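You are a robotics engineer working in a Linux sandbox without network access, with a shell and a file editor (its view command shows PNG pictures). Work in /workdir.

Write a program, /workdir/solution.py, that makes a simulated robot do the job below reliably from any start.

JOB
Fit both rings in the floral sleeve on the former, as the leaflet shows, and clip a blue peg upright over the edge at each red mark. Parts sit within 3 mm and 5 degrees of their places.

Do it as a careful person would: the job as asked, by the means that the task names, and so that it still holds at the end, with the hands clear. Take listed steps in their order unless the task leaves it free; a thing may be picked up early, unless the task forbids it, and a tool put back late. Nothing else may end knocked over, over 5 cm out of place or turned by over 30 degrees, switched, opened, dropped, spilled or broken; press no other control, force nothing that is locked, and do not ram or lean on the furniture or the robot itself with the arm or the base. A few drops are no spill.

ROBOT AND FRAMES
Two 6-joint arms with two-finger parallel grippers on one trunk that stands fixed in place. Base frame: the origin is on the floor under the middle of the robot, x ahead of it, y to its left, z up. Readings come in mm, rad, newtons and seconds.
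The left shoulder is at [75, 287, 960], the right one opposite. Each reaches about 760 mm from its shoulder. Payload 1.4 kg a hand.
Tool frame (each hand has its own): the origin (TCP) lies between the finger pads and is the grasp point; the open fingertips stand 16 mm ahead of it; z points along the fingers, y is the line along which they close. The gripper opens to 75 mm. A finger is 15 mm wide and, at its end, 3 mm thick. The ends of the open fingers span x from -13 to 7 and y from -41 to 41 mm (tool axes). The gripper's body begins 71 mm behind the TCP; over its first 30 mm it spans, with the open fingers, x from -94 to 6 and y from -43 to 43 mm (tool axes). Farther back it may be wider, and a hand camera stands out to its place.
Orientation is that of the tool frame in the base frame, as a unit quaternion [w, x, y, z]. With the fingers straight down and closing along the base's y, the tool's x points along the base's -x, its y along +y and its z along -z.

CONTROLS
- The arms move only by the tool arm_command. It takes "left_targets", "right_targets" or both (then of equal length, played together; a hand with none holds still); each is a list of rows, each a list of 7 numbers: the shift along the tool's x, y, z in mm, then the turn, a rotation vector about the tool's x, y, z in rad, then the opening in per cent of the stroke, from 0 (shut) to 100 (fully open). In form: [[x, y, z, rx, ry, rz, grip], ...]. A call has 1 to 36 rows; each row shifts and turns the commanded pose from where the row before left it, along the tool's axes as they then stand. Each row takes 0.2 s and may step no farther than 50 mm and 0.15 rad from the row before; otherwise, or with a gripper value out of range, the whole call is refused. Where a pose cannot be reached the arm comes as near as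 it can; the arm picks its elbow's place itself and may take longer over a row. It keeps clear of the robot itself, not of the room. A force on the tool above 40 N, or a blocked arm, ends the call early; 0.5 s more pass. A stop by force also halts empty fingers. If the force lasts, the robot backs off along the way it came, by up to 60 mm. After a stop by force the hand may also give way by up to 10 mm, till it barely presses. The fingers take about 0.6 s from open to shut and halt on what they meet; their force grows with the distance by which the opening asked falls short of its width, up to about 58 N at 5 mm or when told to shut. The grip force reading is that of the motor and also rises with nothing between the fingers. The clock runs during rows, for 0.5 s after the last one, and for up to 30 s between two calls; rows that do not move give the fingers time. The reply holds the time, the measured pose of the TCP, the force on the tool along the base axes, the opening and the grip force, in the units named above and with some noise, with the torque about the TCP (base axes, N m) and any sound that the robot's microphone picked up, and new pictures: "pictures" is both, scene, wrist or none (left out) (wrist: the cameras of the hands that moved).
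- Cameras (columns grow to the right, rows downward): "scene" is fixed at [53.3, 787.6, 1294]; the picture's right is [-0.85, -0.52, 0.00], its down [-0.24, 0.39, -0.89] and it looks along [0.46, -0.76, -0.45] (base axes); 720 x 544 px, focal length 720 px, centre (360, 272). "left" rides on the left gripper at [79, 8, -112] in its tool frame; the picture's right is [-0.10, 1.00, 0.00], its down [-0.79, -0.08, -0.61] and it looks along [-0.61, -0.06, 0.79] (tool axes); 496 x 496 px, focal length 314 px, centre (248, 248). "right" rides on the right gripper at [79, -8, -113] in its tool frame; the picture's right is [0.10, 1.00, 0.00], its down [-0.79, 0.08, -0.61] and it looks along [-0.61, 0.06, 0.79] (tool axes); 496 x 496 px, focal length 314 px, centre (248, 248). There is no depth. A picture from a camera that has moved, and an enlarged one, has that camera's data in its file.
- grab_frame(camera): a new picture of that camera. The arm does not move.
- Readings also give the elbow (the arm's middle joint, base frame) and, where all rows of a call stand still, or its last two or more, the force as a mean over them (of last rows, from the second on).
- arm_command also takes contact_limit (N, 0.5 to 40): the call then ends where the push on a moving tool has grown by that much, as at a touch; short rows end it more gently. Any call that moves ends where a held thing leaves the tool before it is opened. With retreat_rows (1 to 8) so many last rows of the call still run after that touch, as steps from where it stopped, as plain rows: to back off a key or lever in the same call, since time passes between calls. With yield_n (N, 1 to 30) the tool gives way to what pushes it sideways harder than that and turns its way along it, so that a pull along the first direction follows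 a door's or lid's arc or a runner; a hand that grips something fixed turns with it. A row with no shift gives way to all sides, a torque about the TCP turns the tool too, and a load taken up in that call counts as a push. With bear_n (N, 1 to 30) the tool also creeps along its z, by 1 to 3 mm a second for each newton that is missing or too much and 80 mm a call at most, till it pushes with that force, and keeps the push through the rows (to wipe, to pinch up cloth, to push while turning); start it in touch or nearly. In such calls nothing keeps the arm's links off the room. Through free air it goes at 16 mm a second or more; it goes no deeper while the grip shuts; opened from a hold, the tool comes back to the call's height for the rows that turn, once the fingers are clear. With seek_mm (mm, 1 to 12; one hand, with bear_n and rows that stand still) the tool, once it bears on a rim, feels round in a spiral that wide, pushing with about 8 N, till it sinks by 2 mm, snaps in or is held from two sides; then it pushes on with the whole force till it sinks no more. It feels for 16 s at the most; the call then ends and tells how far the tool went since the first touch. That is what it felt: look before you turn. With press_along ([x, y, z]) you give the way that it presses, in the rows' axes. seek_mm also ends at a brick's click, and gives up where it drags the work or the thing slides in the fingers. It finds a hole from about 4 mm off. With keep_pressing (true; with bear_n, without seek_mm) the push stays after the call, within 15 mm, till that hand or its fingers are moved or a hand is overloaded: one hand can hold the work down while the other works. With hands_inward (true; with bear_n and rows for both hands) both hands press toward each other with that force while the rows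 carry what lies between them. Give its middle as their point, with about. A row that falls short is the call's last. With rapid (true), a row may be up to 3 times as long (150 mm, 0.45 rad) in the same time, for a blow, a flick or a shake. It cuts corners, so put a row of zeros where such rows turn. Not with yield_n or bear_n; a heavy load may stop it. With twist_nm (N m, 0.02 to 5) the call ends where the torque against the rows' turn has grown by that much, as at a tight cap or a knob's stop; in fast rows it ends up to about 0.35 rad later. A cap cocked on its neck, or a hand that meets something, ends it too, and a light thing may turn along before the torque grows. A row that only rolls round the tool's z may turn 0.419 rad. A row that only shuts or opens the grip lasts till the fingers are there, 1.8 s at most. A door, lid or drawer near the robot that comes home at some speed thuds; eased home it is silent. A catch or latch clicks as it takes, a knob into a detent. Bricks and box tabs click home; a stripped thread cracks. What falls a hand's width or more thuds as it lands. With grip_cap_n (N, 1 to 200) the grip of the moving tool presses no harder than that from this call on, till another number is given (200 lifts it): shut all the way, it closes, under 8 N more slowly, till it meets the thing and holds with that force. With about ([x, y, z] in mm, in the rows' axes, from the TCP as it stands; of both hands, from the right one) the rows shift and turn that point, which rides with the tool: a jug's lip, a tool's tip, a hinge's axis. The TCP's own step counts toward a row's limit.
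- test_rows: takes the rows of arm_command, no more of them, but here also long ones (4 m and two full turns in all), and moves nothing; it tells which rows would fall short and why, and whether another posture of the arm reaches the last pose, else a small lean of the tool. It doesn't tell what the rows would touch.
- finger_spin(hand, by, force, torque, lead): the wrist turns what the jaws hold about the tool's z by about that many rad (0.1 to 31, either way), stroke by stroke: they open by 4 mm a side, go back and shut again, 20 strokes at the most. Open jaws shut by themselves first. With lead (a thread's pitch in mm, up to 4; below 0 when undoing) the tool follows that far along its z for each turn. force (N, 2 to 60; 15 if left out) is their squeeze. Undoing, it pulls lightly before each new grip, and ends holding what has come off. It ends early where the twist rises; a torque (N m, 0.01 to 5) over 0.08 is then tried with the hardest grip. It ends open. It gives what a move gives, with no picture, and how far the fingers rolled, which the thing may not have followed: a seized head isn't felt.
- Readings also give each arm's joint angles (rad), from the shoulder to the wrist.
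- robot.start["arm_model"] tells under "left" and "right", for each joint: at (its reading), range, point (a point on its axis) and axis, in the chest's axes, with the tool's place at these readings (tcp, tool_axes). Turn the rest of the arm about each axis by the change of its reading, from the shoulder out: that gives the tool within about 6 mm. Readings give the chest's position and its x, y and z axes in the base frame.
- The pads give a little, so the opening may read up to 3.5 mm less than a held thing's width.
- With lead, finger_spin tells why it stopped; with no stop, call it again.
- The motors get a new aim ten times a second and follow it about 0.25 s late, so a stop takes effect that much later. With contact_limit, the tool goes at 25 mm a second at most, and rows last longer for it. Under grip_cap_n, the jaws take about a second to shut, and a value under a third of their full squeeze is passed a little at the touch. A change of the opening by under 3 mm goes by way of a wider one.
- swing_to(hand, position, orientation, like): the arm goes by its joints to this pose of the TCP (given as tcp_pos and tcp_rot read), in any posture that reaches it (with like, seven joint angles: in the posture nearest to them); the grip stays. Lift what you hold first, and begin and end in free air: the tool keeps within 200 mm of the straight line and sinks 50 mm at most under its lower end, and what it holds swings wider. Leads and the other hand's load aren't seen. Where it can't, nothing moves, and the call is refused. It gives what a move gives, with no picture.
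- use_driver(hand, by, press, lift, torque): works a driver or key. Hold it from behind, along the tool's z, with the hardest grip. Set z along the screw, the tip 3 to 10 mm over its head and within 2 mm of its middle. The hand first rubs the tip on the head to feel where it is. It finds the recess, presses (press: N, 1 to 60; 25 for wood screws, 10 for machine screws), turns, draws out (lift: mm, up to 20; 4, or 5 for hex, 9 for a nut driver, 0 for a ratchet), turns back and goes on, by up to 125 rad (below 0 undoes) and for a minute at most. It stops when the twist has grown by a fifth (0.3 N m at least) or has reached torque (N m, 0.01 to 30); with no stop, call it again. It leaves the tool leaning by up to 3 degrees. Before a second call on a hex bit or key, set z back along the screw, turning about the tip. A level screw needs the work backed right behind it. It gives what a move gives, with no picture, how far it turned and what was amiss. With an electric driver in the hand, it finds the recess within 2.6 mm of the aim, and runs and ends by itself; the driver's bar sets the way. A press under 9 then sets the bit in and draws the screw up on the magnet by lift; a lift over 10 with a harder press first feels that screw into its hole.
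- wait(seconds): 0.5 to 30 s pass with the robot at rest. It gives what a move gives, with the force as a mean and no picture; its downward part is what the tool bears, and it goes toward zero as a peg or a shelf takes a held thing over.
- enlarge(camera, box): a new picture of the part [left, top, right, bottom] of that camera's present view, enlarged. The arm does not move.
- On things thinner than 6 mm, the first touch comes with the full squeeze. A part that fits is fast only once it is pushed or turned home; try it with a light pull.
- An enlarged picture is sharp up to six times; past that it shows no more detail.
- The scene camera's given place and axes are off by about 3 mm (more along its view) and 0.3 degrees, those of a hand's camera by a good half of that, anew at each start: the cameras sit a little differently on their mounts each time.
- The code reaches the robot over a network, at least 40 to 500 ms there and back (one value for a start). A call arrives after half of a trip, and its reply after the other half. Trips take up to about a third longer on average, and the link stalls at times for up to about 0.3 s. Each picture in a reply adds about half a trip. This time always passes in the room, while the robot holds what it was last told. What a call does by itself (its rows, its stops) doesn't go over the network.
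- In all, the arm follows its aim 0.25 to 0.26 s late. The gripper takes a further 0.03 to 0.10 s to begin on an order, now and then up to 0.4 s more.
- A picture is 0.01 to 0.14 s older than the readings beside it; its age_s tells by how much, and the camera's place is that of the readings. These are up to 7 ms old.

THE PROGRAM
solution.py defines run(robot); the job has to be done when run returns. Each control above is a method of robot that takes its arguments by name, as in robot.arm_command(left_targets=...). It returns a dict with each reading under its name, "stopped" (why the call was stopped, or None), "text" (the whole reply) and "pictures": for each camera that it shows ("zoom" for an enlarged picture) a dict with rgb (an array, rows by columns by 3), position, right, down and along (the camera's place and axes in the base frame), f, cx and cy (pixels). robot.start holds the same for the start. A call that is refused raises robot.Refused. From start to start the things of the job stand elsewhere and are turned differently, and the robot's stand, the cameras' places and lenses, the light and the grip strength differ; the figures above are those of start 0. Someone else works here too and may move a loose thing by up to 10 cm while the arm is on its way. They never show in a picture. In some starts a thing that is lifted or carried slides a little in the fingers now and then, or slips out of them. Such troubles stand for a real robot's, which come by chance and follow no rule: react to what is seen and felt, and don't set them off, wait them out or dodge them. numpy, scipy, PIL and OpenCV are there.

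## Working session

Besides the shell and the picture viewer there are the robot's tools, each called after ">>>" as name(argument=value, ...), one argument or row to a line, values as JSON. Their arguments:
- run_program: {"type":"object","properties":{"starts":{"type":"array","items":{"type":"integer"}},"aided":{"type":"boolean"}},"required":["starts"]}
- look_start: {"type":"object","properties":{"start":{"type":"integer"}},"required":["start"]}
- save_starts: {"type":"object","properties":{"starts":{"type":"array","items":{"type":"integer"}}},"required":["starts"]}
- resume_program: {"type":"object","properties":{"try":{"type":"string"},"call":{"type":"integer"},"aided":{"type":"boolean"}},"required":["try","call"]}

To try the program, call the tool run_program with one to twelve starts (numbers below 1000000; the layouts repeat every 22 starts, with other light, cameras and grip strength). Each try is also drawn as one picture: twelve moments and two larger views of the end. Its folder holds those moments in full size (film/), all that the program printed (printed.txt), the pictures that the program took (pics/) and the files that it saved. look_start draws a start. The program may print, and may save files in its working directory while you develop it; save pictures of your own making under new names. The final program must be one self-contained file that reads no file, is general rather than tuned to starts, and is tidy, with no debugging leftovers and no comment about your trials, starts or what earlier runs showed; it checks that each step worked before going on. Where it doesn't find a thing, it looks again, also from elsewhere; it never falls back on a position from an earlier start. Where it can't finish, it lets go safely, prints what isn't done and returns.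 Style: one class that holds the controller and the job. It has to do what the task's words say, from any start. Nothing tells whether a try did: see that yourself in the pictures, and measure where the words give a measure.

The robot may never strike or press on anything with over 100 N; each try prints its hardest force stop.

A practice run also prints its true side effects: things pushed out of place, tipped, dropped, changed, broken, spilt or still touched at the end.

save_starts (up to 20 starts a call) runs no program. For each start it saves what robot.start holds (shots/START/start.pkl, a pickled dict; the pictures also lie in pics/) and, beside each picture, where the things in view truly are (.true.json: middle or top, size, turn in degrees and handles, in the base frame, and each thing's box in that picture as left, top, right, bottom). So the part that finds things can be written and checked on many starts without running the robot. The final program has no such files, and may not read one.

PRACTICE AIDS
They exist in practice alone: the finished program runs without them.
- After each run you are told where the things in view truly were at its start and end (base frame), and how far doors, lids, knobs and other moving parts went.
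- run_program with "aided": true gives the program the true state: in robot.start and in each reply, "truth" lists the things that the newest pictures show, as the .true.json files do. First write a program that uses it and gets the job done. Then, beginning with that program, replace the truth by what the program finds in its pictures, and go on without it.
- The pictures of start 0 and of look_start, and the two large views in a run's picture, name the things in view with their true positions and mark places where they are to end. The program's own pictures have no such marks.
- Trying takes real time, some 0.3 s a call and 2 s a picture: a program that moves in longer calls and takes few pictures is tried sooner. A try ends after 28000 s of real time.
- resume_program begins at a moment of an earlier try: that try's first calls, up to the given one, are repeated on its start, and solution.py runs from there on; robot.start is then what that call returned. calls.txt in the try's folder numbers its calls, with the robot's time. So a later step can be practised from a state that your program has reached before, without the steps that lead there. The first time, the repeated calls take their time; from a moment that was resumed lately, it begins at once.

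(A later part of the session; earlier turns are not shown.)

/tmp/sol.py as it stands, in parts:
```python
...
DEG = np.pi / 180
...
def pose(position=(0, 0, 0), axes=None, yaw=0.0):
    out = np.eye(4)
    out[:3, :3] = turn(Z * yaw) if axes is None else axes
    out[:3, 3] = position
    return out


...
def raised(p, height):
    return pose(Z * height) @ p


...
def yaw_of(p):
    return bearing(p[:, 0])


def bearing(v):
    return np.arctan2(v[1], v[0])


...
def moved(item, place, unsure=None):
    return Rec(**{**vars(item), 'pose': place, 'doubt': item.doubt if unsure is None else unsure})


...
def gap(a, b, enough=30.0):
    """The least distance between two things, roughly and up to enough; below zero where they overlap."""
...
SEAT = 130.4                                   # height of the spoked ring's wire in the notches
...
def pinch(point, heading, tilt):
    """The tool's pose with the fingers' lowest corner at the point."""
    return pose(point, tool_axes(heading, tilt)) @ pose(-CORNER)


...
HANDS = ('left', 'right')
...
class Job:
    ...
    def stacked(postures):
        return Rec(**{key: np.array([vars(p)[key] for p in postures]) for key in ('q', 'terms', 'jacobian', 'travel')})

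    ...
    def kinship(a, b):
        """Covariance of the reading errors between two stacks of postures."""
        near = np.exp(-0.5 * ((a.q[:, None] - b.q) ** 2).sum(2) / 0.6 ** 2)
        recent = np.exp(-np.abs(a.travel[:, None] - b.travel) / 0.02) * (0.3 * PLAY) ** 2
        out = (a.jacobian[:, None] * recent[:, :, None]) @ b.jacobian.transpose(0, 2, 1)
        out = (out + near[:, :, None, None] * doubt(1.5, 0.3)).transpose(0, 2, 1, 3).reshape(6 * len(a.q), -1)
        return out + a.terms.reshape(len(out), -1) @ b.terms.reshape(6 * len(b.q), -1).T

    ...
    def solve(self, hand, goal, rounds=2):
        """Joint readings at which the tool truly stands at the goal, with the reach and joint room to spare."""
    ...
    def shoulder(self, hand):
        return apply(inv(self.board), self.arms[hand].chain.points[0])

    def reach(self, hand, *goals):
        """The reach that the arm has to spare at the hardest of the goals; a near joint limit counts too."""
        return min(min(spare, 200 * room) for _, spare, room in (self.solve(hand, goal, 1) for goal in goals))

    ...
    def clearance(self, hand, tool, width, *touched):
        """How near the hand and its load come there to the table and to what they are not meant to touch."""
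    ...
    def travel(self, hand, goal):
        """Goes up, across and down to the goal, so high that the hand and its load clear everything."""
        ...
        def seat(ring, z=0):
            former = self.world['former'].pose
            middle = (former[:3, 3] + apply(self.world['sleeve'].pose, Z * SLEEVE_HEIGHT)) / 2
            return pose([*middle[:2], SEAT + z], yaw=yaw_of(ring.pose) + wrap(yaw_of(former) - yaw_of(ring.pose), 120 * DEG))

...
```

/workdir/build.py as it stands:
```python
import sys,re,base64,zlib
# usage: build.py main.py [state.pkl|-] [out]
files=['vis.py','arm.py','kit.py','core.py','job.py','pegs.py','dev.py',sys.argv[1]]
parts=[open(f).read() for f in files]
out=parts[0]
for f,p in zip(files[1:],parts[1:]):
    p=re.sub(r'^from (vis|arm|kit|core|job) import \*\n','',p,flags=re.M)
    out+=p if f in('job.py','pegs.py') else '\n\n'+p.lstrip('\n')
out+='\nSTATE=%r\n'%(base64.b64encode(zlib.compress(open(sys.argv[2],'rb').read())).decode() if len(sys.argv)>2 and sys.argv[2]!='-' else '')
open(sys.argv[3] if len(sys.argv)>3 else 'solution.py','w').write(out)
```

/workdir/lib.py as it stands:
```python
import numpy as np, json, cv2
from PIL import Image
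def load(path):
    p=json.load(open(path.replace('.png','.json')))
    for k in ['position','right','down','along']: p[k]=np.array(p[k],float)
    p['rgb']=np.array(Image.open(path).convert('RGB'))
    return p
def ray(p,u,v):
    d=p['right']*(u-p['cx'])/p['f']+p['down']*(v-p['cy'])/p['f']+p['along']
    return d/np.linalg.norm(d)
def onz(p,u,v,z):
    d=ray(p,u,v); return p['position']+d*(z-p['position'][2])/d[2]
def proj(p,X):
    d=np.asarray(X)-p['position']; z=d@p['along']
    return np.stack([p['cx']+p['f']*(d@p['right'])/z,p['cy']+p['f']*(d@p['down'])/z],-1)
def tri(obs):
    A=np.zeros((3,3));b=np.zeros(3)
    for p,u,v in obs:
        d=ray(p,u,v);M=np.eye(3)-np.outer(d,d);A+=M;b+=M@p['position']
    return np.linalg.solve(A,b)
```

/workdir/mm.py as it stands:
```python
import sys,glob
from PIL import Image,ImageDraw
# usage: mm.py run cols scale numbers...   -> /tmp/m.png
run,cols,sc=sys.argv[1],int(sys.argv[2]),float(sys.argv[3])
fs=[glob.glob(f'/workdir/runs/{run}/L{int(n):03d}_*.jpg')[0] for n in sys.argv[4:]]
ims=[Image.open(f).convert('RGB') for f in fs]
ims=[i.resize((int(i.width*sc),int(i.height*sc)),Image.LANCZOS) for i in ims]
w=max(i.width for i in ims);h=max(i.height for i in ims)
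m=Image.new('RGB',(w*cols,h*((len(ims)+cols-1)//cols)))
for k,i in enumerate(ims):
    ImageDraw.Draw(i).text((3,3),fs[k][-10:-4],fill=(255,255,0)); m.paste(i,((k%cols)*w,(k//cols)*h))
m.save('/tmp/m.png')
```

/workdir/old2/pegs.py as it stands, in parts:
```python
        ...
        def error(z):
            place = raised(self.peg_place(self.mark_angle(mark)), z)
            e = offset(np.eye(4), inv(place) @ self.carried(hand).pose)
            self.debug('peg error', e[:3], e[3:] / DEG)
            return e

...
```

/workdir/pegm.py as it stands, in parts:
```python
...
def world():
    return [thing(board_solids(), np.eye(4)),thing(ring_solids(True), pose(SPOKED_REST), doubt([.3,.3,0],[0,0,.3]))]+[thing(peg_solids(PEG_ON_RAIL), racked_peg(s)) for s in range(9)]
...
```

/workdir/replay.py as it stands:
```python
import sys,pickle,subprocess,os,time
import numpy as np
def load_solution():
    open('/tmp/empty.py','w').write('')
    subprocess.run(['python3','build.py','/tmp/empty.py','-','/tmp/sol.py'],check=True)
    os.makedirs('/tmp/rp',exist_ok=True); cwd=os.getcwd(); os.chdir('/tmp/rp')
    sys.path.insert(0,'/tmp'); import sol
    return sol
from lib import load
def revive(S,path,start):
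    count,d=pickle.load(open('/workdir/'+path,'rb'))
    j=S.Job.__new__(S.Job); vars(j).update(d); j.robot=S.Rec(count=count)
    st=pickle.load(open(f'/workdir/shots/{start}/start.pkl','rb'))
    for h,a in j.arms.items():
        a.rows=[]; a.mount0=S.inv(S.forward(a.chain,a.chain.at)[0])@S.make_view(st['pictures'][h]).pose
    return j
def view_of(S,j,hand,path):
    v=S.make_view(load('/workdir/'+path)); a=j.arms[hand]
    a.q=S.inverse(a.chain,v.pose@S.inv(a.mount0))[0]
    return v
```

View /tmp/m.png

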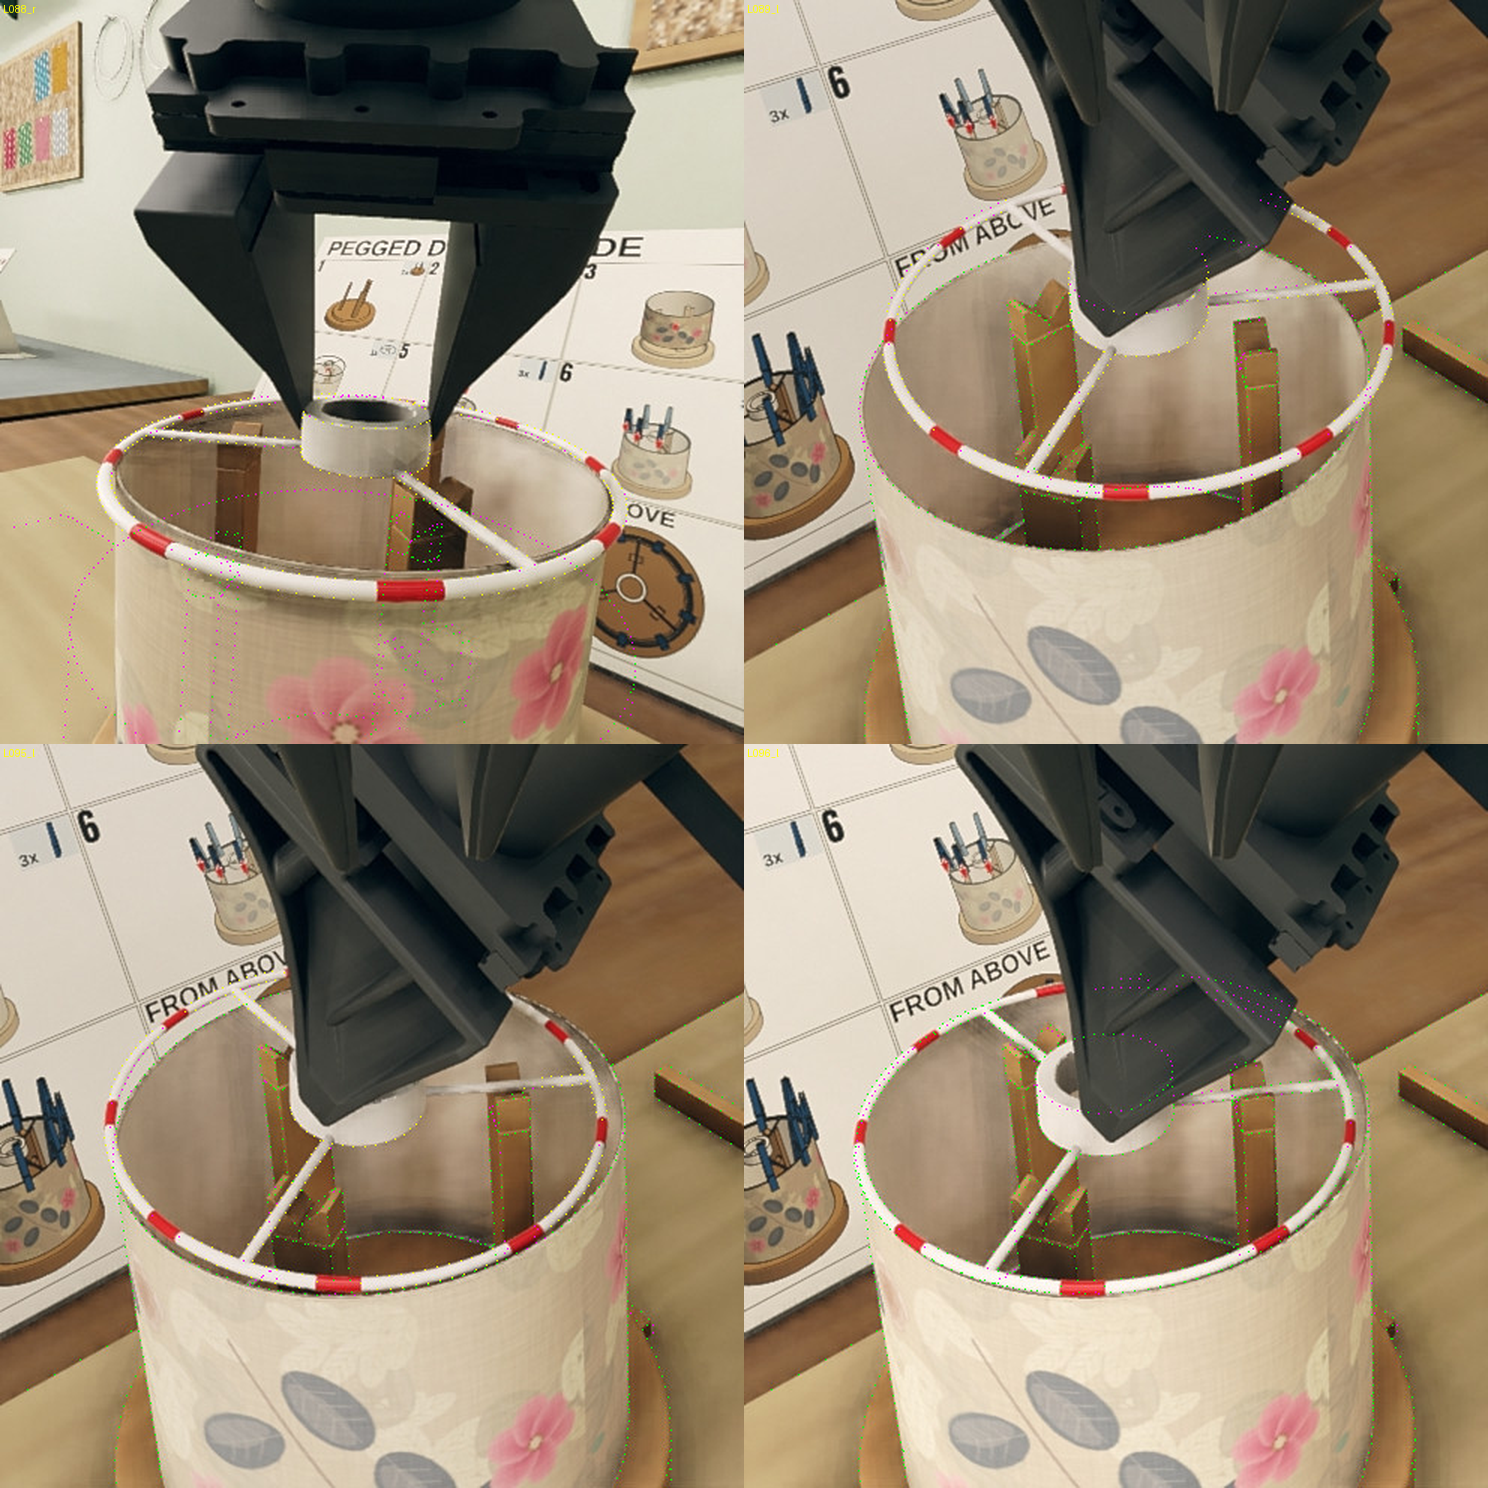

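```bash
cd /workdir && ls runs/024_start11/state*; cat > t5.py <<'EOF'
from replay import *
S=load_solution(); from sol import *
import glob
for st in (11,16,14,0,1):
    f=glob.glob(f'/workdir/runs/024_start{st}/state_*spoked*')[0]
    j=revive(S,f[9:],st); hand='right'
    print(st,j.board[:3,3].round(0),j.shoulder(hand).round(0))
    rest=j.world['spoked'].pose; seat=pose(Z*SEAT,yaw=yaw_of(rest)); facing=bearing(-j.shoulder(hand))-yaw_of(seat)
    j.world.pop('plain',None)
    for tilt in range(44,70,3):
        out=[]
        for aside in (5,0,-5,-10):
            hold=pinch(Z*3.0,facing+aside*DEG,tilt*DEG)
            out.append(f'{j.reach(hand,raised(seat@hold,10)):5.1f}/{j.clearance(hand,rest@hold,54,"spoked"):5.1f}')
        T=rest@pinch(Z*3.0,facing,tilt*DEG); b=moved(j.arms[hand].bodies[54],T)
        print('  ',tilt,*out,{k:round(gap(b,v),1) for k,v in j.world.items() if k!='spoked' and gap(b,v)<12})
EOF
python3 t5.py
```

```text
runs/024_start11/state_32_before_fit_sleeve.pkl
runs/024_start11/state_61_before_fit_spoked_ring.pkl
runs/024_start11/state_6_before_fit_plain_ring.pkl
11 [670.  58. 750.] [-628. -326.  169.]
   44 -63.4/  4.5 -62.8/  4.6 -63.3/  4.0 -64.9/  0.0 {'board': np.float64(4.6), 6: np.float64(8.7)}
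   47 -50.5/  4.6 -49.9/  4.5 -50.4/  4.1 -52.1/ -1.4 {'board': np.float64(4.5), 6: np.float64(7.7)}
   50 -37.9/  4.7 -37.2/  4.5 -37.8/  3.9 -39.6/ -2.3 {'board': np.float64(4.5), 6: np.float64(6.9)}
   53 -25.6/  4.8 -24.9/  4.5 -25.5/  3.8 -27.5/ -2.9 {'board': np.float64(4.5), 6: np.float64(6.3)}
   56 -13.7/  4.9 -13.0/  4.4 -13.7/  3.7 -15.7/ -2.3 {'board': np.float64(4.4), 6: np.float64(4.9)}
   59  -1.0/  4.9  -0.2/  4.2  -0.9/  3.7  -3.2/ -3.0 {'board': np.float64(4.4), 6: np.float64(4.2)}
   62  10.7/ -3.7  11.5/ -3.7  10.7/ -3.7   8.4/ -3.7 {'board': np.float64(-3.7), 6: np.float64(3.6)}
   65  21.5/ -6.0  22.3/ -6.0  21.6/ -6.0  19.2/ -6.0 {'board': np.float64(-6.0), 6: np.float64(7.1)}
   68  31.6/ -9.7  32.4/ -9.7  31.6/ -9.7  29.2/ -9.7 {'board': np.float64(-5.2), 5: np.float64(8.8)}
16 [670.  49. 747.] [-621. -330.  172.]
   44 -50.9/  4.9 -50.5/  4.5 -51.1/  4.2 -52.8/  4.4 {'board': np.float64(4.5)}
   47 -38.1/  4.9 -37.6/  4.4 -38.3/  4.1 -40.2/  4.3 {'board': np.float64(4.4)}
   50 -25.6/  4.9 -25.1/  4.4 -25.8/  3.9 -27.8/  4.2 {'board': np.float64(4.4)}
   53 -13.4/  4.9 -12.9/  4.4 -13.6/  3.8 -15.7/  3.7 {'board': np.float64(4.4)}
   56  -1.8/  4.9  -1.2/  4.4  -2.0/  3.6  -4.2/  2.4 {'board': np.float64(4.4), 6: np.float64(10.4)}
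   59   9.4/  4.9  10.0/  4.3   9.2/  3.7   6.9/  1.5 {'board': np.float64(4.3), 6: np.float64(9.3)}
   62  20.1/ -2.1  20.7/ -2.1  19.9/ -2.1  17.5/ -2.1 {'board': np.float64(-2.1), 6: np.float64(8.9)}
   65  30.3/ -5.9  30.9/ -5.9  30.0/ -5.9  27.5/ -5.9 {'board': np.float64(-5.9), 6: np.float64(8.8)}
   68  39.7/ -7.5  40.3/ -7.5  39.4/ -7.5  36.9/ -7.5 {'board': np.float64(-5.5), 5: np.float64(8.8)}
14 [ 689. -112.  752.] [-629. -191.  167.]
   44 -10.6/  4.1  -9.8/  4.3 -10.1/  3.6 -11.5/ -0.9 {'board': np.float64(4.8), 5: np.float64(4.3)}
   47   3.7/  4.0   4.6/  3.0   4.2/  3.2   2.6/ -1.5 {'board': np.float64(4.7), 5: np.float64(3.0), 6: np.float64(11.8)}
   50  17.2/  4.0  18.1/  2.1  17.7/  2.9  16.0/ -2.5 {'board': np.float64(4.6), 5: np.float64(2.1), 6: np.float64(10.8)}
   53  30.2/  4.0  31.1/  1.3  30.7/  2.1  28.9/ -2.9 {'board': np.float64(4.5), 5: np.float64(1.3), 6: np.float64(9.5)}
   56  42.7/  3.9  43.7/  0.3  43.2/  0.9  41.3/ -3.5 {'board': np.float64(4.3), 5: np.float64(0.3), 6: np.float64(9.1)}
   59  54.7/  3.7  55.7/ -0.3  55.2/  0.0  53.2/ -4.3 {'board': np.float64(4.1), 5: np.float64(-0.3), 6: np.float64(8.9)}
   62  66.1/ -3.7  67.1/ -3.7  66.6/ -3.7  64.5/ -3.9 {'board': np.float64(-3.7), 5: np.float64(-0.8), 6: np.float64(8.2)}
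   65  76.9/ -6.0  77.9/ -6.0  77.4/ -6.0  75.2/ -6.0 {'board': np.float64(-6.0), 4: np.float64(11.9), 5: np.float64(5.2), 6: np.float64(7.9)}
   68  87.0/ -9.2  88.1/ -9.2  87.5/ -9.2  85.3/ -9.2 {'board': np.float64(-5.1), 4: np.float64(6.9), 5: np.float64(10.3)}
0 [639.  20. 743.] [-569. -338.  176.]
   44  -0.7/  5.4  -0.0/  4.5  -0.5/  4.9  -2.0/  3.6 {'board': np.float64(4.5)}
   47  11.0/  5.4  11.6/  4.5  11.2/  4.9   9.7/  3.7 {'board': np.float64(4.5), 6: np.float64(11.9)}
   50  22.9/  5.4  23.6/  4.4  23.2/  4.9  21.5/  3.5 {'board': np.float64(4.4), 6: np.float64(11.2)}
   53  34.8/  5.4  35.6/  4.4  35.0/  4.8  33.2/  4.0 {'board': np.float64(4.4), 6: np.float64(10.8)}
   56  46.5/  5.4  47.2/  4.5  46.6/  4.7  44.7/  3.4 {'board': np.float64(4.5), 6: np.float64(9.2)}
   59  57.6/  5.4  58.4/  4.6  57.8/  4.6  55.7/  3.2 {'board': np.float64(4.6), 6: np.float64(8.3)}
   62  68.3/ -3.2  69.1/ -3.2  68.4/ -3.2  66.2/ -3.2 {'board': np.float64(-3.2), 6: np.float64(7.5)}
   65  78.4/ -5.9  79.2/ -5.9  78.5/ -5.9  76.2/ -5.9 {'board': np.float64(-5.9), 6: np.float64(8.1)}
   68  87.8/ -9.1  88.6/ -9.1  87.9/ -9.1  85.6/ -9.1 {'board': np.float64(-5.1), 5: np.float64(8.1)}
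1 [674. -52. 750.] [-619. -237.  170.]
   44  -5.8/  4.9  -5.2/  3.5  -5.6/  1.9  -7.2/  1.0 {'board': np.float64(3.5), 5: np.float64(3.9), 6: np.float64(10.3)}
   47   6.8/  4.9   7.5/  3.1   7.0/  0.6   5.3/  1.2 {'board': np.float64(3.6), 5: np.float64(3.1), 6: np.float64(9.0)}
   50  19.4/  4.9  20.1/  2.3  19.5/ -0.3  17.7/  0.3 {'board': np.float64(3.7), 5: np.float64(2.3), 6: np.float64(8.7)}
   53  31.7/  4.9  32.4/  1.0  31.8/ -1.0  29.9/ -0.7 {'board': np.float64(3.8), 5: np.float64(1.0), 6: np.float64(8.5)}
   56  43.6/  4.8  44.4/  1.0  43.8/ -2.3  41.7/ -1.9 {'board': np.float64(4.0), 5: np.float64(1.0), 6: np.float64(8.4)}
   59  55.1/  4.6  55.9/  0.9  55.3/ -2.7  53.1/ -2.8 {'board': np.float64(4.1), 5: np.float64(0.9), 6: np.float64(7.0)}
   62  66.1/ -3.2  66.9/ -3.2  66.3/ -3.2  64.0/ -3.2 {'board': np.float64(-3.2), 5: np.float64(0.8), 6: np.float64(6.6)}
   65  76.5/ -5.9  77.3/ -5.9  76.6/ -5.9  74.3/ -5.9 {'board': np.float64(-5.9), 4: np.float64(11.9), 5: np.float64(5.1), 6: np.float64(6.6)}
   68  86.2/ -8.9  87.1/ -8.9  86.3/ -8.9  83.9/ -8.9 {'board': np.float64(-5.3), 4: np.float64(5.9), 5: np.float64(9.9)}
```

```bash
cd /workdir && grep -c LOST runs/02[14]_*/log.txt | tr '\n' ' '; for s in 1 2 4 8 9 11 13 14 16 17; do echo "== $s"; grep -A1 "SLID" runs/024_start$s/log.txt | grep "load:" | cut -c1-90 | head -12; done
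```

```text
runs/021_start0/log.txt:0 runs/021_start1/log.txt:0 runs/021_start2/log.txt:0 runs/021_start3/log.txt:0 runs/021_start4/log.txt:0 runs/021_start9/log.txt:0 runs/024_start0/log.txt:0 runs/024_start1/log.txt:0 runs/024_start11/log.txt:0 runs/024_start13/log.txt:0 runs/024_start14/log.txt:0 runs/024_start16/log.txt:0 runs/024_start17/log.txt:0 runs/024_start2/log.txt:0 runs/024_start3/log.txt:0 runs/024_start4/log.txt:0 runs/024_start8/log.txt:0 runs/024_start9/log.txt:0 == 1
[315 t386]   L111l sc0.80 [ 0.6 -0.3  0.5][-1.7 -1.   1.3] load:51/0.98
[320 t392]   L113r sc0.66 [ 1.2  3.  -0.2][-0.5  2.3 -3.9] load:68/0.82
[321 t392]   L114l sc0.77 [-1.7 -2.9  1. ][ 0.8 -2.8  3.5] load:42/0.95
[428 t548]   L154l sc0.78 [-3.3  2.2 -0.5][-1.9  0.  -0.6] load:54/0.96
[432 t553]   L155r sc0.75 [ 3.5 -2.3  1.1][-0.   0.6 -0.7] load:56/0.96
[478 t615]   L179l sc0.77 [ 0.9 -1.8 -2.4][-2.4 -1.5 -0.1] load:43/1.00
[543 t704]   L195r sc0.70 [2.8 1.  0.1][-0.6  2.8  2.1] load:57/0.89
[583 t756]   L208r sc0.73 [0.8 0.9 0.1][-0.5  0.2  0.8] load:62/0.92
== 2
[163 t233]   L53l sc0.70 [ 2.3  0.  -0.5][ 0.7 -3.  -6.9] load:48/0.90
[171 t241]   L58r sc0.82 [-1.1  0.1 -2.4][0.3 0.3 0.5] load:24/0.96
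[190 t264]   L63l sc0.68 [ 0.9 -0.8 -1.4][-1.2  1.4  1.9] load:68/0.82
[281 t394]   L93r sc0.73 [ 2.1  1.7 -0.2][-1.3  1.5  0.4] load:71/0.94
[338 t476]   L112l sc0.54 [ 0.7 -0.2 -0.9][-0.2 -0.2 -2.5] load:72/0.72
[358 t513]   L119r sc0.74 [ 1.7  2.4 -0.4][-3.2  1.8 -0.6] load:67/0.91
[490 t697]   L162r sc0.83 [-1.  -0.  -2.6][ 0.  -0.2 -0.1] load:23/1.00
[503 t711]   L168r sc0.83 [-1.   0.  -2.4][ 0.  -0.3  1. ] load:21/1.00
== 4
[127 t219]   L48r sc0.66 [ 2.7  1.1 -0.5][-1.   1.7 -2. ] load:74/0.80
[134 t228]   L51r sc0.64 [ 1.5  1.  -0.2][-0.3  0.7 -0.8] load:71/0.77
[181 t315]   L68l sc0.80 [-1.1 -1.5 -3.3][-0.4  0.3  0.2] load:33/0.97
[183 t318]   L69r sc0.57 [2.8 2.6 3.6][ 0.2 -5.7 -0.6] load:76/0.71
[184 t318]   L70l sc0.79 [-1.5 -1.5 -1.1][-1.4  4.   0. ] load:37/0.95
[211 t367]   L77r sc0.66 [ 1.3  1.4 -0.9][ 0.3 -0.8 -0.7] load:73/0.81
[214 t372]   L79r sc0.67 [ 1.7  1.9 -1. ][ 0.6 -0.8  0.4] load:77/0.83
[253 t440]   L92r sc0.65 [0.8 0.8 0.2][-0.3 -0.3  2.8] load:69/0.80
[279 t472]   L100l sc0.76 [ 0.1 -0.9 -4.6][-1.8 -1.1 -0.1] load:45/0.93
[284 t479]   L101r sc0.65 [2.1 1.6 3.4][ 2.   0.3 -0.3] load:73/0.82
[298 t497]   L104r sc0.65 [ 2.4  1.4 -0.3][-0.7  2.1  4.5] load:65/0.80
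[299 t497]   L105l sc0.79 [-0.7 -3.5 -1.8][-0.  -2.5 -4.9] load:52/0.96
== 8
== 9
[23 t39]   L9r sc0.26 [ -1.5  10.7 -23.6][-6.7 16.7  6.5] load:217/0.38
[25 t44]   L10l sc0.81 [-0.8  1.1  5.3][ 0.5 -3.8  0.8] load:112/0.98
[26 t44]   L11r sc0.60 [-16.6   7.8 -14.3][4.1 2.9 7.6] load:171/0.77
[44 t67]   L14l sc0.41 [10.3 -7.2  2. ][-10.5  -9.   -7.5] load:77/0.58
[45 t67]   L15r sc0.68 [-7.8  7.2 -4. ][10.5  8.7  5.4] load:187/0.82
== 11
== 13
[28 t38]   L12r sc0.78 [ 6.9 -4.5  1.4][ 0.1 -0.  -4.7] load:178/0.96
[54 t70]   L20r sc0.79 [ 7.1 -5.6  9.6][-0.1 -1.3 -5.3] load:175/0.95
[56 t74]   L21l sc0.75 [-3.9  0.3 -8.5][ 0.5 -0.1 -0.1] load:114/0.94
[105 t125]   L35r sc0.80 [ 4.9 -4.2  7.2][-0.1 -0.9 -3.5] load:143/0.98
[107 t129]   L36l sc0.77 [-2.9  1.6 -5.8][0.5 0.  1.5] load:114/0.97
[108 t129]   L37r sc0.79 [2.9 0.5 0.8][-0.   0.7 -0.7] load:251/0.98
[171 t215]   L59r sc0.63 [ 2.   0.6 -1. ][ 0.4 -1.  -1.3] load:74/0.73
[197 t240]   L68r sc0.69 [ 2.3  1.3 -1.3][ 0.1 -0.6  0.3] load:75/0.84
[270 t345]   L91r sc0.70 [ 1.4  1.9 -1. ][-0.1 -0.5  1.1] load:69/0.84
[273 t348]   L93r sc0.70 [ 1.1  1.1 -0.5][ 0.7 -0.9  0.9] load:75/0.84
[395 t516]   L134r sc0.69 [ 1.5  1.7 -1. ][-0.1 -0.4  1.4] load:66/0.85
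[511 t684]   L177r sc0.68 [ 1.2  1.5 -0.7][ 0.4 -0.3  1.6] load:66/0.80
== 14
[188 t253]   L70r sc0.71 [ 2.1  0.9 -0. ][-0.5  2.2  3.7] load:58/0.88
[191 t257]   L72r sc0.65 [-1.3  0.1  1.7][-1.2  2.2 -3.4] load:64/0.81
[192 t257]   L73l sc0.78 [ 2.  -0.9 -3. ][-0.7 -3.9  1.8] load:42/0.93
[228 t304]   L86r sc0.76 [ 1.2  2.5 -1. ][-1.   0.5  0.8] load:64/0.94
[260 t354]   L103l sc0.81 [-1.3 -0.3 -4.1][-0.7  0.6  1.4] load:41/0.98
[262 t358]   L104r sc0.73 [1.8 0.6 4.1][ 0.8 -1.   3.2] load:54/0.91
[349 t476]   L134r sc0.76 [ 1.6  2.9 -1. ][-0.5  1.7  0.5] load:59/0.93
== 16
== 17
```

```bash
cd /workdir && sed -n 8,50p runs/024_start9/log.txt | cut -c1-170; echo; sed -n 8,62p runs/024_start13/log.txt | cut -c1-170; python3 mm.py 024_start9 3 1.2 7 8 9 10 11 14
```

```text
[6 t9] ##### fit_plain_ring
[8 t14]   L3r sc0.79 [-2.2  0.8 -2.6][-0.3  0.2 -0.1] board:376/0.94 former:706/0.95 plain:288/0.98 spoked:47/1.00 sleeve:243/0.97
[10 t18]   L4l sc0.76 [ 0.1  4.6 -3.3][ 0.3 -0.7  0.2] board:312/0.92 former:503/0.95 plain:112/1.00 spoked:319/0.98 sleeve:338/0.96
[12 t22]   L5l sc0.77 [1.9 0.4 0.7][-0.4 -0.3  0.1] board:370/0.95 former:634/0.95 plain:288/1.00 spoked:48/1.00 sleeve:254/0.98
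[12 t22] placed plain [-104.8   344.67   -8.  ] 0.0 288 1.0
[12 t22] plan plain [44. 58.] 6 44.0
[14 t26]   L6l sc0.77 [-7.1  2.   1.7][ 0.   0.3 -0. ] board:252/0.94 former:407/0.98 plain:175/0.97 spoked:99/0.91 sleeve:151/0.97
[16 t29]   L7l sc0.76 [0.6 0.1 0.5][ 0.  -0.1 -0. ] board:212/0.92 former:313/0.99 plain:189/0.92 spoked:77/0.91 sleeve:97/0.98
[17 t31]    settled 1 [-1.7  0.5 -3.2] [ 0.  -0.3 -0.1]
[18 t33]    settled 0 [-1.7  0.2  0.7] [ 0.  -0.4 -0. ]
[19 t34] grip 1.8 52.2
[22 t39]   L8l sc0.54 [ 8.6 -5.5 14. ][-2.2 -2.1  0.5] board:292/0.69 former:254/0.36 spoked:369/0.98
[22 t39]   L8l sc0.67 [ 0.1 -0.8  1. ][ 0.4 -0.7 -0.6] load:160/0.89
[23 t39]   L9r sc0.76 [-0.6  0.1  0.5][-0.  -0.   0.1] board:225/0.97 former:662/0.93 sleeve:115/0.85
[23 t39] SLID
[23 t39]   L9r sc0.26 [ -1.5  10.7 -23.6][-6.7 16.7  6.5] load:217/0.38
[25 t44]   L10l sc0.24 [-0.   2.1 -3.2][ 0.6 -0.2  0.2] board:324/0.33 former:278/0.47 spoked:203/0.16
[25 t44] SLID
[25 t44]   L10l sc0.81 [-0.8  1.1  5.3][ 0.5 -3.8  0.8] load:112/0.98
[26 t44]   L11r sc0.76 [-0.2 -0.1 -0.4][ 0.1 -0.   0. ] board:100/0.98 former:528/0.94 sleeve:3/1.00
[26 t44] SLID
[26 t44]   L11r sc0.60 [-16.6   7.8 -14.3][4.1 2.9 7.6] load:171/0.77
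[26 t44] lower [ 14.98 -10.13  -6.01] [-5.48  0.38  0.14]
[31 t53]    settled 5 [-3.   2.7 -6.3] [ 0.9  0.9 -0.4]
[32 t53]   L12r sc0.75 [-0.2  0.  -0.2][ 0. -0.  0.] board:99/0.96 former:519/0.92
[32 t53]   L12r sc0.67 [-2.   2.1 -2.2][-1.1  0.4  0.7] load:184/0.81
[32 t53] lower [-0.95  0.58 -4.09] [ 0.17 -0.21 -0.35]
[37 t60]    settled 5 [-0.7  1.7 -3.5] [ 0.3  0.3 -0.3]
[38 t60]   L13r sc0.75 [-0.3 -0.  -0.2][ 0. -0.  0.] board:100/0.94 former:524/0.93
[38 t60]   L13r sc0.68 [ 0.9 -1.2  0.8][-0.5 -0.  -0.4] load:185/0.82
[38 t60] lower [-1.6   2.84 -4.3 ] [ 0.81  0.23 -0.22]
[43 t67]    settled 5 [-1.6  1.7 -4.4] [ 0.5  0.7 -1. ]
[44 t67]   L14l sc0.21 [-1.9 -2.1  0.4][-0.1 -0.2 -0.5] board:265/0.35 former:233/0.47 spoked:273/0.21
[44 t67] SLID
[44 t67]   L14l sc0.41 [10.3 -7.2  2. ][-10.5  -9.   -7.5] load:77/0.58
[45 t67]   L15r sc0.76 [-0.   0.  -0.3][ 0. -0.  0.] board:99/0.95 former:521/0.93
[45 t67] SLID
[45 t67]   L15r sc0.68 [-7.8  7.2 -4. ][10.5  8.7  5.4] load:187/0.82
[45 t67] lower [-4.01  1.58 -2.35] [ 1.72  1.06 -0.99]
[50 t76]    settled 5 [-2.2  1.2 -5.2] [ 0.7  0.8 -0.5]
[51 t76]   L16r sc0.76 [-0.   0.1 -0.2][ 0. -0.  0.] board:99/0.98 former:524/0.93
[51 t76]   L16r sc0.66 [-2.3  1.1 -2.3][-0.1  0.8  0.8] load:185/0.81
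[51 t76] lower [ 0.12  0.08 -2.86] [ 0.71  0.13 -0.55]

[6 t7] ##### fit_plain_ring
[8 t12]   L3r sc0.68 [ 1.3 -6.1  0.2][-0.5 -0.4 -0.3] board:355/0.86 former:722/0.98 plain:257/0.96 spoked:25/1.00 sleeve:238/0.27
[10 t15]   L4l sc0.70 [ 1.7 -5.6  0.7][-0.4 -0.2  0.1] board:288/0.95 former:611/0.99 plain:117/1.00 spoked:228/1.00 sleeve:341/0.36
[10 t15]   L5l sc0.76 [-0.2 -0.1 -0.1][ 0. -0.  0.] sleeve:293/0.99
[10 t15] FOUND sleeve [ 76.   196.14   0.  ] 0.0
[12 t19]   L6l sc0.80 [ 0.9 -1.1  0.3][-0.2 -0.4  0.1] board:383/0.98 former:591/0.98 plain:288/1.00 sleeve:221/0.95
[12 t19] placed plain [-104.68  345.11   -8.  ] 0.0 288 1.0
[12 t19] plan plain [46. 58.] 6 46.0
[14 t23]   L7l sc0.79 [ 4.4 -0.2 -2.5][0.2 0.2 0. ] board:171/0.97 former:355/0.98 plain:160/0.89 sleeve:133/0.98
[16 t25]   L8l sc0.74 [ 0.  -0.2  0.7][-0.1 -0.1 -0. ] board:181/0.97 former:275/0.95 plain:188/0.77 sleeve:83/0.98
[16 t25]    settled 0 [-0.9 -1.4  1.2] [-0.2 -0.2  0.2]
[20 t29]    settled 3 [0.1 1.2 0.8] [-0.2 -0.  -0.3]
[21 t30] grip 1.6 54.3
[24 t34]   L9l sc0.28 [ 1.4  0.2 -1.5][-0.1  2.   0.2] board:312/0.48 former:292/0.42 spoked:374/0.29
[24 t34]   L9l sc0.78 [ 1.1 -2.8  2.2][ 0.1 -0.9 -2.3] load:161/0.96
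[25 t34]   L10r sc0.77 [-0.3  0.  -0.1][ 0.  -0.   0.1] board:243/0.95 former:673/0.96 sleeve:189/0.89
[25 t34]   L10r sc0.62 [-12.3   4.5 -10.9][1.5 1.5 1.3] load:228/0.83
[27 t38]   L11l sc0.50 [ 1.5 -0.   7.9][-0.7 -0.8  2.1] board:328/0.69 former:241/0.29 spoked:283/0.91
[27 t38]   L11l sc0.71 [ 0.5 -0.2 -0.4][-0.3 -0.  -0.3] load:123/0.85
[28 t38]   L12r sc0.75 [-0.1  0.1 -0.5][ 0. -0.  0.] board:102/0.96 former:545/0.95 sleeve:75/0.87
[28 t38] SLID
[28 t38]   L12r sc0.78 [ 6.9 -4.5  1.4][ 0.1 -0.  -4.7] load:178/0.96
[28 t38] lower [ -6.92   5.37 -23.97] [ 1.01  1.12 -2.03]
[33 t45]    settled 5 [ 0.5 -1.8  1.3] [-0.2 -0.1 -0.2]
[34 t45]   L13r sc0.74 [-0.  -0.1 -0.4][-0.  -0.1 -0. ] board:102/0.99 former:540/0.91 sleeve:99/0.89
[34 t45]   L13r sc0.80 [ 2.6 -0.6  1.5][ 0.  -0.4  0. ] load:160/0.97
[34 t45] lower [-2.09 -1.21 -0.24] [-0.19  0.29 -0.22]
[37 t48]    settled 3 [ 0.2  0.  -1.4] [-0.1 -0.2  1.1]
[38 t48]   L14r sc0.72 [-0.1  0.1 -0.3][-0. -0.  0.] board:103/0.97 former:548/0.90 sleeve:95/0.85
[38 t48]   L14r sc0.82 [-0.1 -0.6 -0.9][ 0.  -0.1 -0.1] load:159/0.97
[38 t48] lower [ 0.32  0.65 -0.54] [-0.14 -0.08  1.1 ]
[41 t52]   L15r sc0.75 [-0.2  0.1 -0.5][ 0. -0. -0.] board:100/0.98 former:713/0.94 sleeve:91/0.92 plain:218/0.99
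[41 t52] placed plain [-0.47  0.09  0.8 ] 0.08 218 0.99
[41 t52] === saved before_fit_sleeve
[41 t52] ##### fit_sleeve
[43 t57]   L16l sc0.80 [1.7 0.5 1.5][-0.1 -0.6 -0.3] board:149/0.98 former:700/0.99 spoked:35/0.97 sleeve:317/0.97 plain:214/0.98
[43 t57] placed sleeve [ 76.1  195.97 -22.  ] 0.0 317 0.97
[43 t57] plan sleeve [50. 72.] 6 50.0
[45 t60]   L17l sc0.73 [5.  1.7 4.6][ 0.2 -0.6 -0.5] board:25/1.00 former:186/0.96 sleeve:92/0.97 plain:37/0.97
[47 t62]   L18l sc0.75 [ 0.5  0.4 -2.8][ 0.2  0.4 -0.1] board:20/0.90 former:244/0.96 sleeve:126/0.91 plain:68/0.99
[48 t63]    settled 1 [ 0.4 -0.5 -1.5] [0.  0.  0.1]
[49 t65]    settled 0 [-0.  -0.6  0.7] [-0.1 -0.1  0.1]
[50 t66] grip 0.3 53.7
[53 t70]   L19l sc0.74 [ 0.3  2.5 -4.5][ 0.8  0.2 -1.1] board:109/0.88 spoked:134/0.99
[53 t70]   L19l sc0.74 [ 0.3  2.1 -0.6][ 0.2 -0.6  1.4] load:113/0.92
[54 t70]   L20r sc0.78 [-0.1  0.2 -0.1][0. 0. 0.] board:264/0.90 former:590/0.95 plain:221/1.00
[54 t70] SLID
[54 t70]   L20r sc0.79 [ 7.1 -5.6  9.6][-0.1 -1.3 -5.3] load:175/0.95
[56 t74]   L21l sc0.57 [ 2.7 -0.3  3.6][-0.4 -0.6  0. ] board:263/0.76 former:51/0.75 spoked:260/0.89 plain:2/0.50
[56 t74] SLID
[56 t74]   L21l sc0.75 [-3.9  0.3 -8.5][ 0.5 -0.1 -0.1] load:114/0.94
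[57 t74]   L22r sc0.74 [-0.2  0.2 -0.2][ 0.  -0.1  0.1] board:92/0.98 former:365/0.92 plain:60/0.90
[57 t74]   L22r sc0.68 [3.  0.7 1.6][-0.   0.7  3.9] load:252/0.97
[57 t74] lower [-2.03 -2.51  3.66] [-0.48 -0.7  -0.21]
[62 t80]    settled 5 [ 1.3 -1.5  2.1] [-0.3 -0.2 -0.1]
```

View /tmp/m.png

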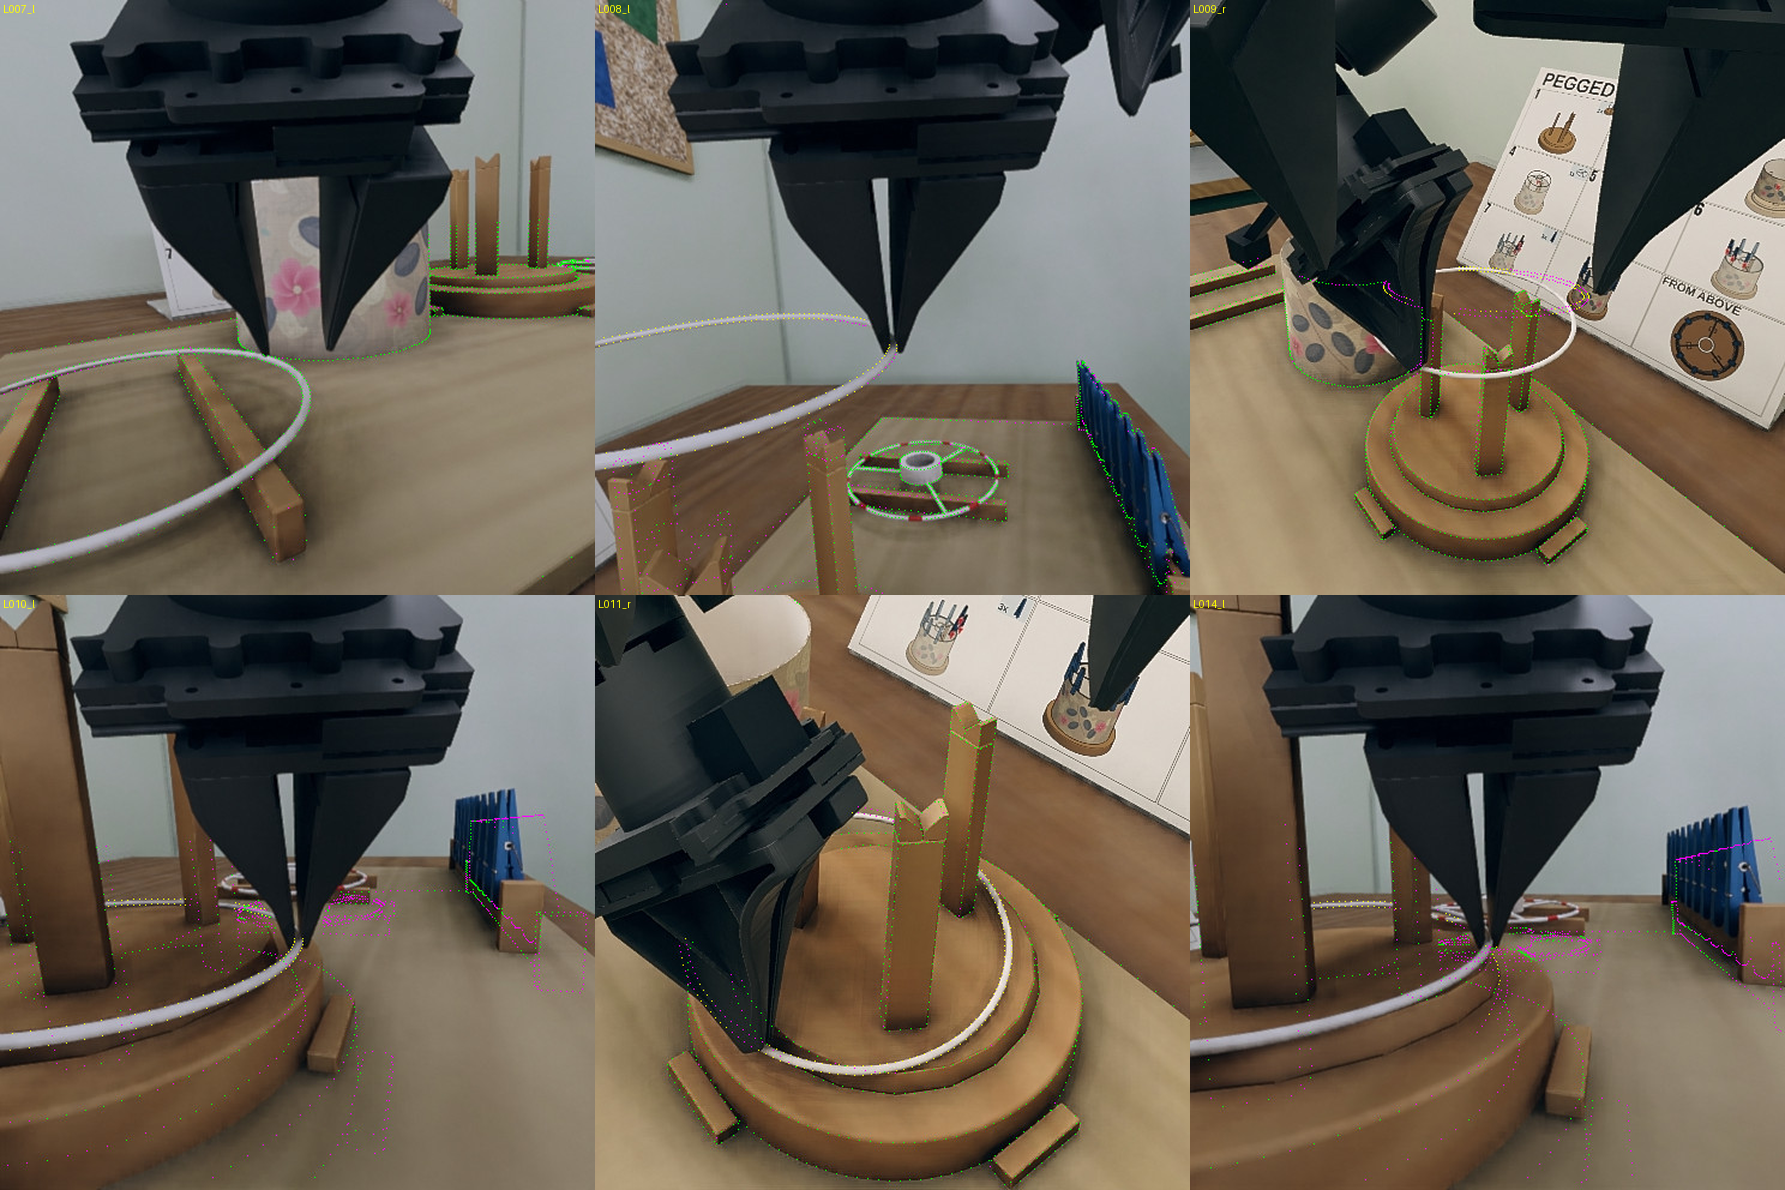

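```bash
cd /workdir && cat > gp1.py <<'EOF'
from replay import *
S=load_solution(); from sol import *
import glob,re
data={}
for d in sorted(glob.glob('/workdir/runs/024_start*')):
    st=int(d.split('start')[-1])
    fs=sorted((int(re.search(r'state_(\d+)_',f).group(1)),f) for f in glob.glob(d+'/state_*'))
    for h in HANDS:
        seen={}
        for n,f in fs:
            _,dd=pickle.load(open(f,'rb'))
            for s in dd['arms'][h].sightings:
                seen.setdefault((tuple(s.q.round(6)),round(s.error[0],4)),s)
        ss=sorted(seen.values(),key=lambda s:s.travel.sum())
        data[st,h]=Rec(s=ss,board=dd['board'],chain=dd['arms'][h].chain,mount=dd['arms'][h].mount)
        print(st,h,len(ss),dd['board'][:3,3].round(0),round(yaw_of(dd['board'])/DEG,1))
pickle.dump(data,open('/workdir/gp.pkl','wb'))
# sequential honesty of the present model
zs=[]
for (st,h),D in data.items():
    ss=[]
    for s in D.s:
        if not ss or min(np.linalg.norm(s.q-t.q) for t in ss)>0.08: ss.append(s)
    out=[]
    for k in range(1,min(len(ss),14)):
        A=Job.stacked(ss[:k]); b=Job.stacked([ss[k]])
        K=Job.kinship(A,A)+block_diag(*[s.doubt for s in ss[:k]]); L=Job.kinship(b,A)
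        e=ss[k].error-L@np.linalg.solve(K,np.concatenate([s.error for s in ss[:k]]))
        C=Job.kinship(b,b)-L@np.linalg.solve(K,L.T)+ss[k].doubt
        out.append(f'{np.linalg.norm(e[:3]):4.1f}/{np.sqrt(e@np.linalg.solve(C,e)/6):.1f}')
    print(st,h[0],len(ss),*out)
EOF
python3 gp1.py
```

```text
0 left 60 [639.  20. 743.] -1.8
0 right 40 [639.  20. 743.] -1.8
1 left 84 [674. -52. 750.] 1.1
1 right 108 [674. -52. 750.] 1.1
11 left 19 [670.  58. 750.] 2.9
11 right 11 [670.  58. 750.] 2.9
13 left 78 [637. -68. 748.] -1.2
13 right 101 [637. -68. 748.] -1.2
14 left 75 [ 689. -112.  752.] -0.3
14 right 97 [ 689. -112.  752.] -0.3
16 left 56 [670.  49. 747.] 1.8
16 right 57 [670.  49. 747.] 1.8
17 left 79 [ 527. -103.  751.] 2.2
17 right 93 [ 527. -103.  751.] 2.2
2 left 75 [639. -16. 749.] -1.0
2 right 84 [639. -16. 749.] -1.0
3 left 44 [ 535. -112.  750.] -0.3
3 right 32 [ 535. -112.  750.] -0.3
4 left 81 [646. -74. 749.] -2.8
4 right 98 [646. -74. 749.] -2.8
8 left 1 [687. -67. 745.] -0.8
8 right 1 [687. -67. 745.] -0.8
9 left 11 [ 584. -105.  752.] 1.0
9 right 9 [ 584. -105.  752.] 1.0
0 l 25  3.0/1.1  2.9/0.7  2.2/0.3  0.7/0.5  2.0/0.5  1.3/0.4  1.2/0.4  0.4/0.2  0.4/0.3  2.0/1.2  0.8/0.4  1.1/1.1  0.3/0.5
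0 r 2 10.8/0.6
1 l 21  6.0/0.9  4.4/0.8  1.7/0.3  0.8/0.6  2.2/0.6  1.3/0.5  0.8/0.2  0.9/0.8  1.6/0.9  1.5/0.8  0.5/0.4  1.4/0.6  0.5/0.6
1 r 30  3.8/0.5  0.9/0.2  5.9/0.6  0.4/0.5  4.7/0.8  2.4/0.8  1.1/0.3  1.9/0.3  1.6/0.8  1.0/0.5  1.1/0.9  1.2/1.0  1.8/0.4
11 l 13 12.7/1.1  3.2/0.5  2.5/0.4  1.0/0.7  2.7/0.5  2.9/1.1  1.2/0.7  0.6/0.2  0.9/0.9  0.4/0.3  1.2/0.8  0.9/1.4
11 r 2 13.4/0.6
13 l 21  5.9/1.0  1.5/0.4  5.1/0.4  0.7/0.5 15.3/2.0  8.0/2.7  2.8/1.3  2.2/1.1  7.0/1.9  2.9/1.9  5.7/2.8  4.6/3.9  1.1/0.6
13 r 28  6.3/0.5  1.7/0.4  4.7/0.6  1.6/0.8  1.5/0.5  0.4/0.3  0.5/0.2  2.6/0.5  1.3/0.4  1.1/0.6  1.4/1.1  2.4/0.6  0.6/0.4
14 l 15  2.4/0.9  1.4/0.3  4.4/0.4  1.1/0.7  0.4/0.4  1.4/0.7  1.1/0.4  0.8/0.6  3.2/1.2  1.8/0.8  1.4/0.9  1.0/0.4  1.4/0.4
14 r 31  5.4/0.4  1.0/0.3  2.7/0.3  0.4/0.4  4.3/0.5  1.5/0.5  1.0/0.3  2.5/0.4  3.0/0.7  0.5/0.5  1.4/0.9  0.7/0.5  2.0/0.6
16 l 21  9.1/0.8  3.1/0.4  1.6/0.2  0.1/0.3  2.8/0.5  0.6/0.3  0.7/0.6  1.3/0.4  1.2/0.7  0.8/0.4  1.2/0.5  0.8/0.5  0.2/0.6
16 r 17  8.0/0.5  1.2/0.2  6.3/0.5  0.4/0.8  3.9/0.5  3.0/0.9  2.5/0.5  2.8/0.5  1.0/0.4  1.3/0.8  1.6/1.2  2.8/0.7  1.5/0.9
17 l 22  8.0/1.1  2.2/0.4  2.3/0.3  1.1/0.7  2.3/0.6  3.6/1.3  1.7/0.8  3.5/0.9  1.4/1.3  2.7/2.6  0.5/1.0  1.9/1.2  0.9/0.4
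17 r 23  3.4/0.6  0.7/0.5  2.2/0.3  0.8/0.4  4.5/0.5  0.7/0.3  1.2/0.4  0.8/0.3  1.5/0.7  2.1/1.4  1.1/0.3  0.9/0.6  1.7/1.2
2 l 25  1.4/1.0  5.2/0.8  3.1/0.4  0.9/0.7  1.1/0.2  1.4/0.4  1.1/0.4  1.3/1.2  0.6/0.3  0.5/0.6  1.0/0.6  0.8/0.4  1.2/0.3
2 r 22  5.6/0.4  1.4/0.4  3.4/0.4  1.1/0.8  2.8/0.4  1.2/0.6  1.2/0.3  2.0/0.4  1.6/0.7  1.3/0.9  0.7/0.6  1.9/0.5  0.7/0.6
3 l 21  1.7/1.2  2.4/0.4  1.3/0.2  0.8/0.4  1.8/0.7  1.8/0.7  0.9/0.3  1.0/1.0  2.2/0.8  1.0/1.0  0.7/0.4  1.5/0.5  1.7/0.8
3 r 8  1.3/0.3  2.2/0.6  3.9/0.4  1.2/0.5  1.9/0.3  0.3/0.3  0.9/0.3
4 l 16  5.7/1.2  4.0/0.7  0.8/0.2  0.6/0.4  1.3/0.4  1.7/0.7  1.5/1.2  1.0/0.3  0.7/0.9  0.7/0.5  0.5/0.8  1.7/1.1  0.8/0.5
4 r 33 12.1/0.8  3.1/0.6  3.0/0.4  1.1/0.7  2.4/0.4  1.6/0.5  0.6/0.5  0.8/0.4  0.6/0.3  1.3/0.4  0.7/0.6  2.6/0.9  1.8/0.8
8 l 1
8 r 1
9 l 9  5.6/1.1  2.1/0.4  7.6/0.5  0.8/0.4 17.4/2.2 18.2/2.1  2.7/1.2  3.8/1.1
9 r 2  3.5/0.5
```

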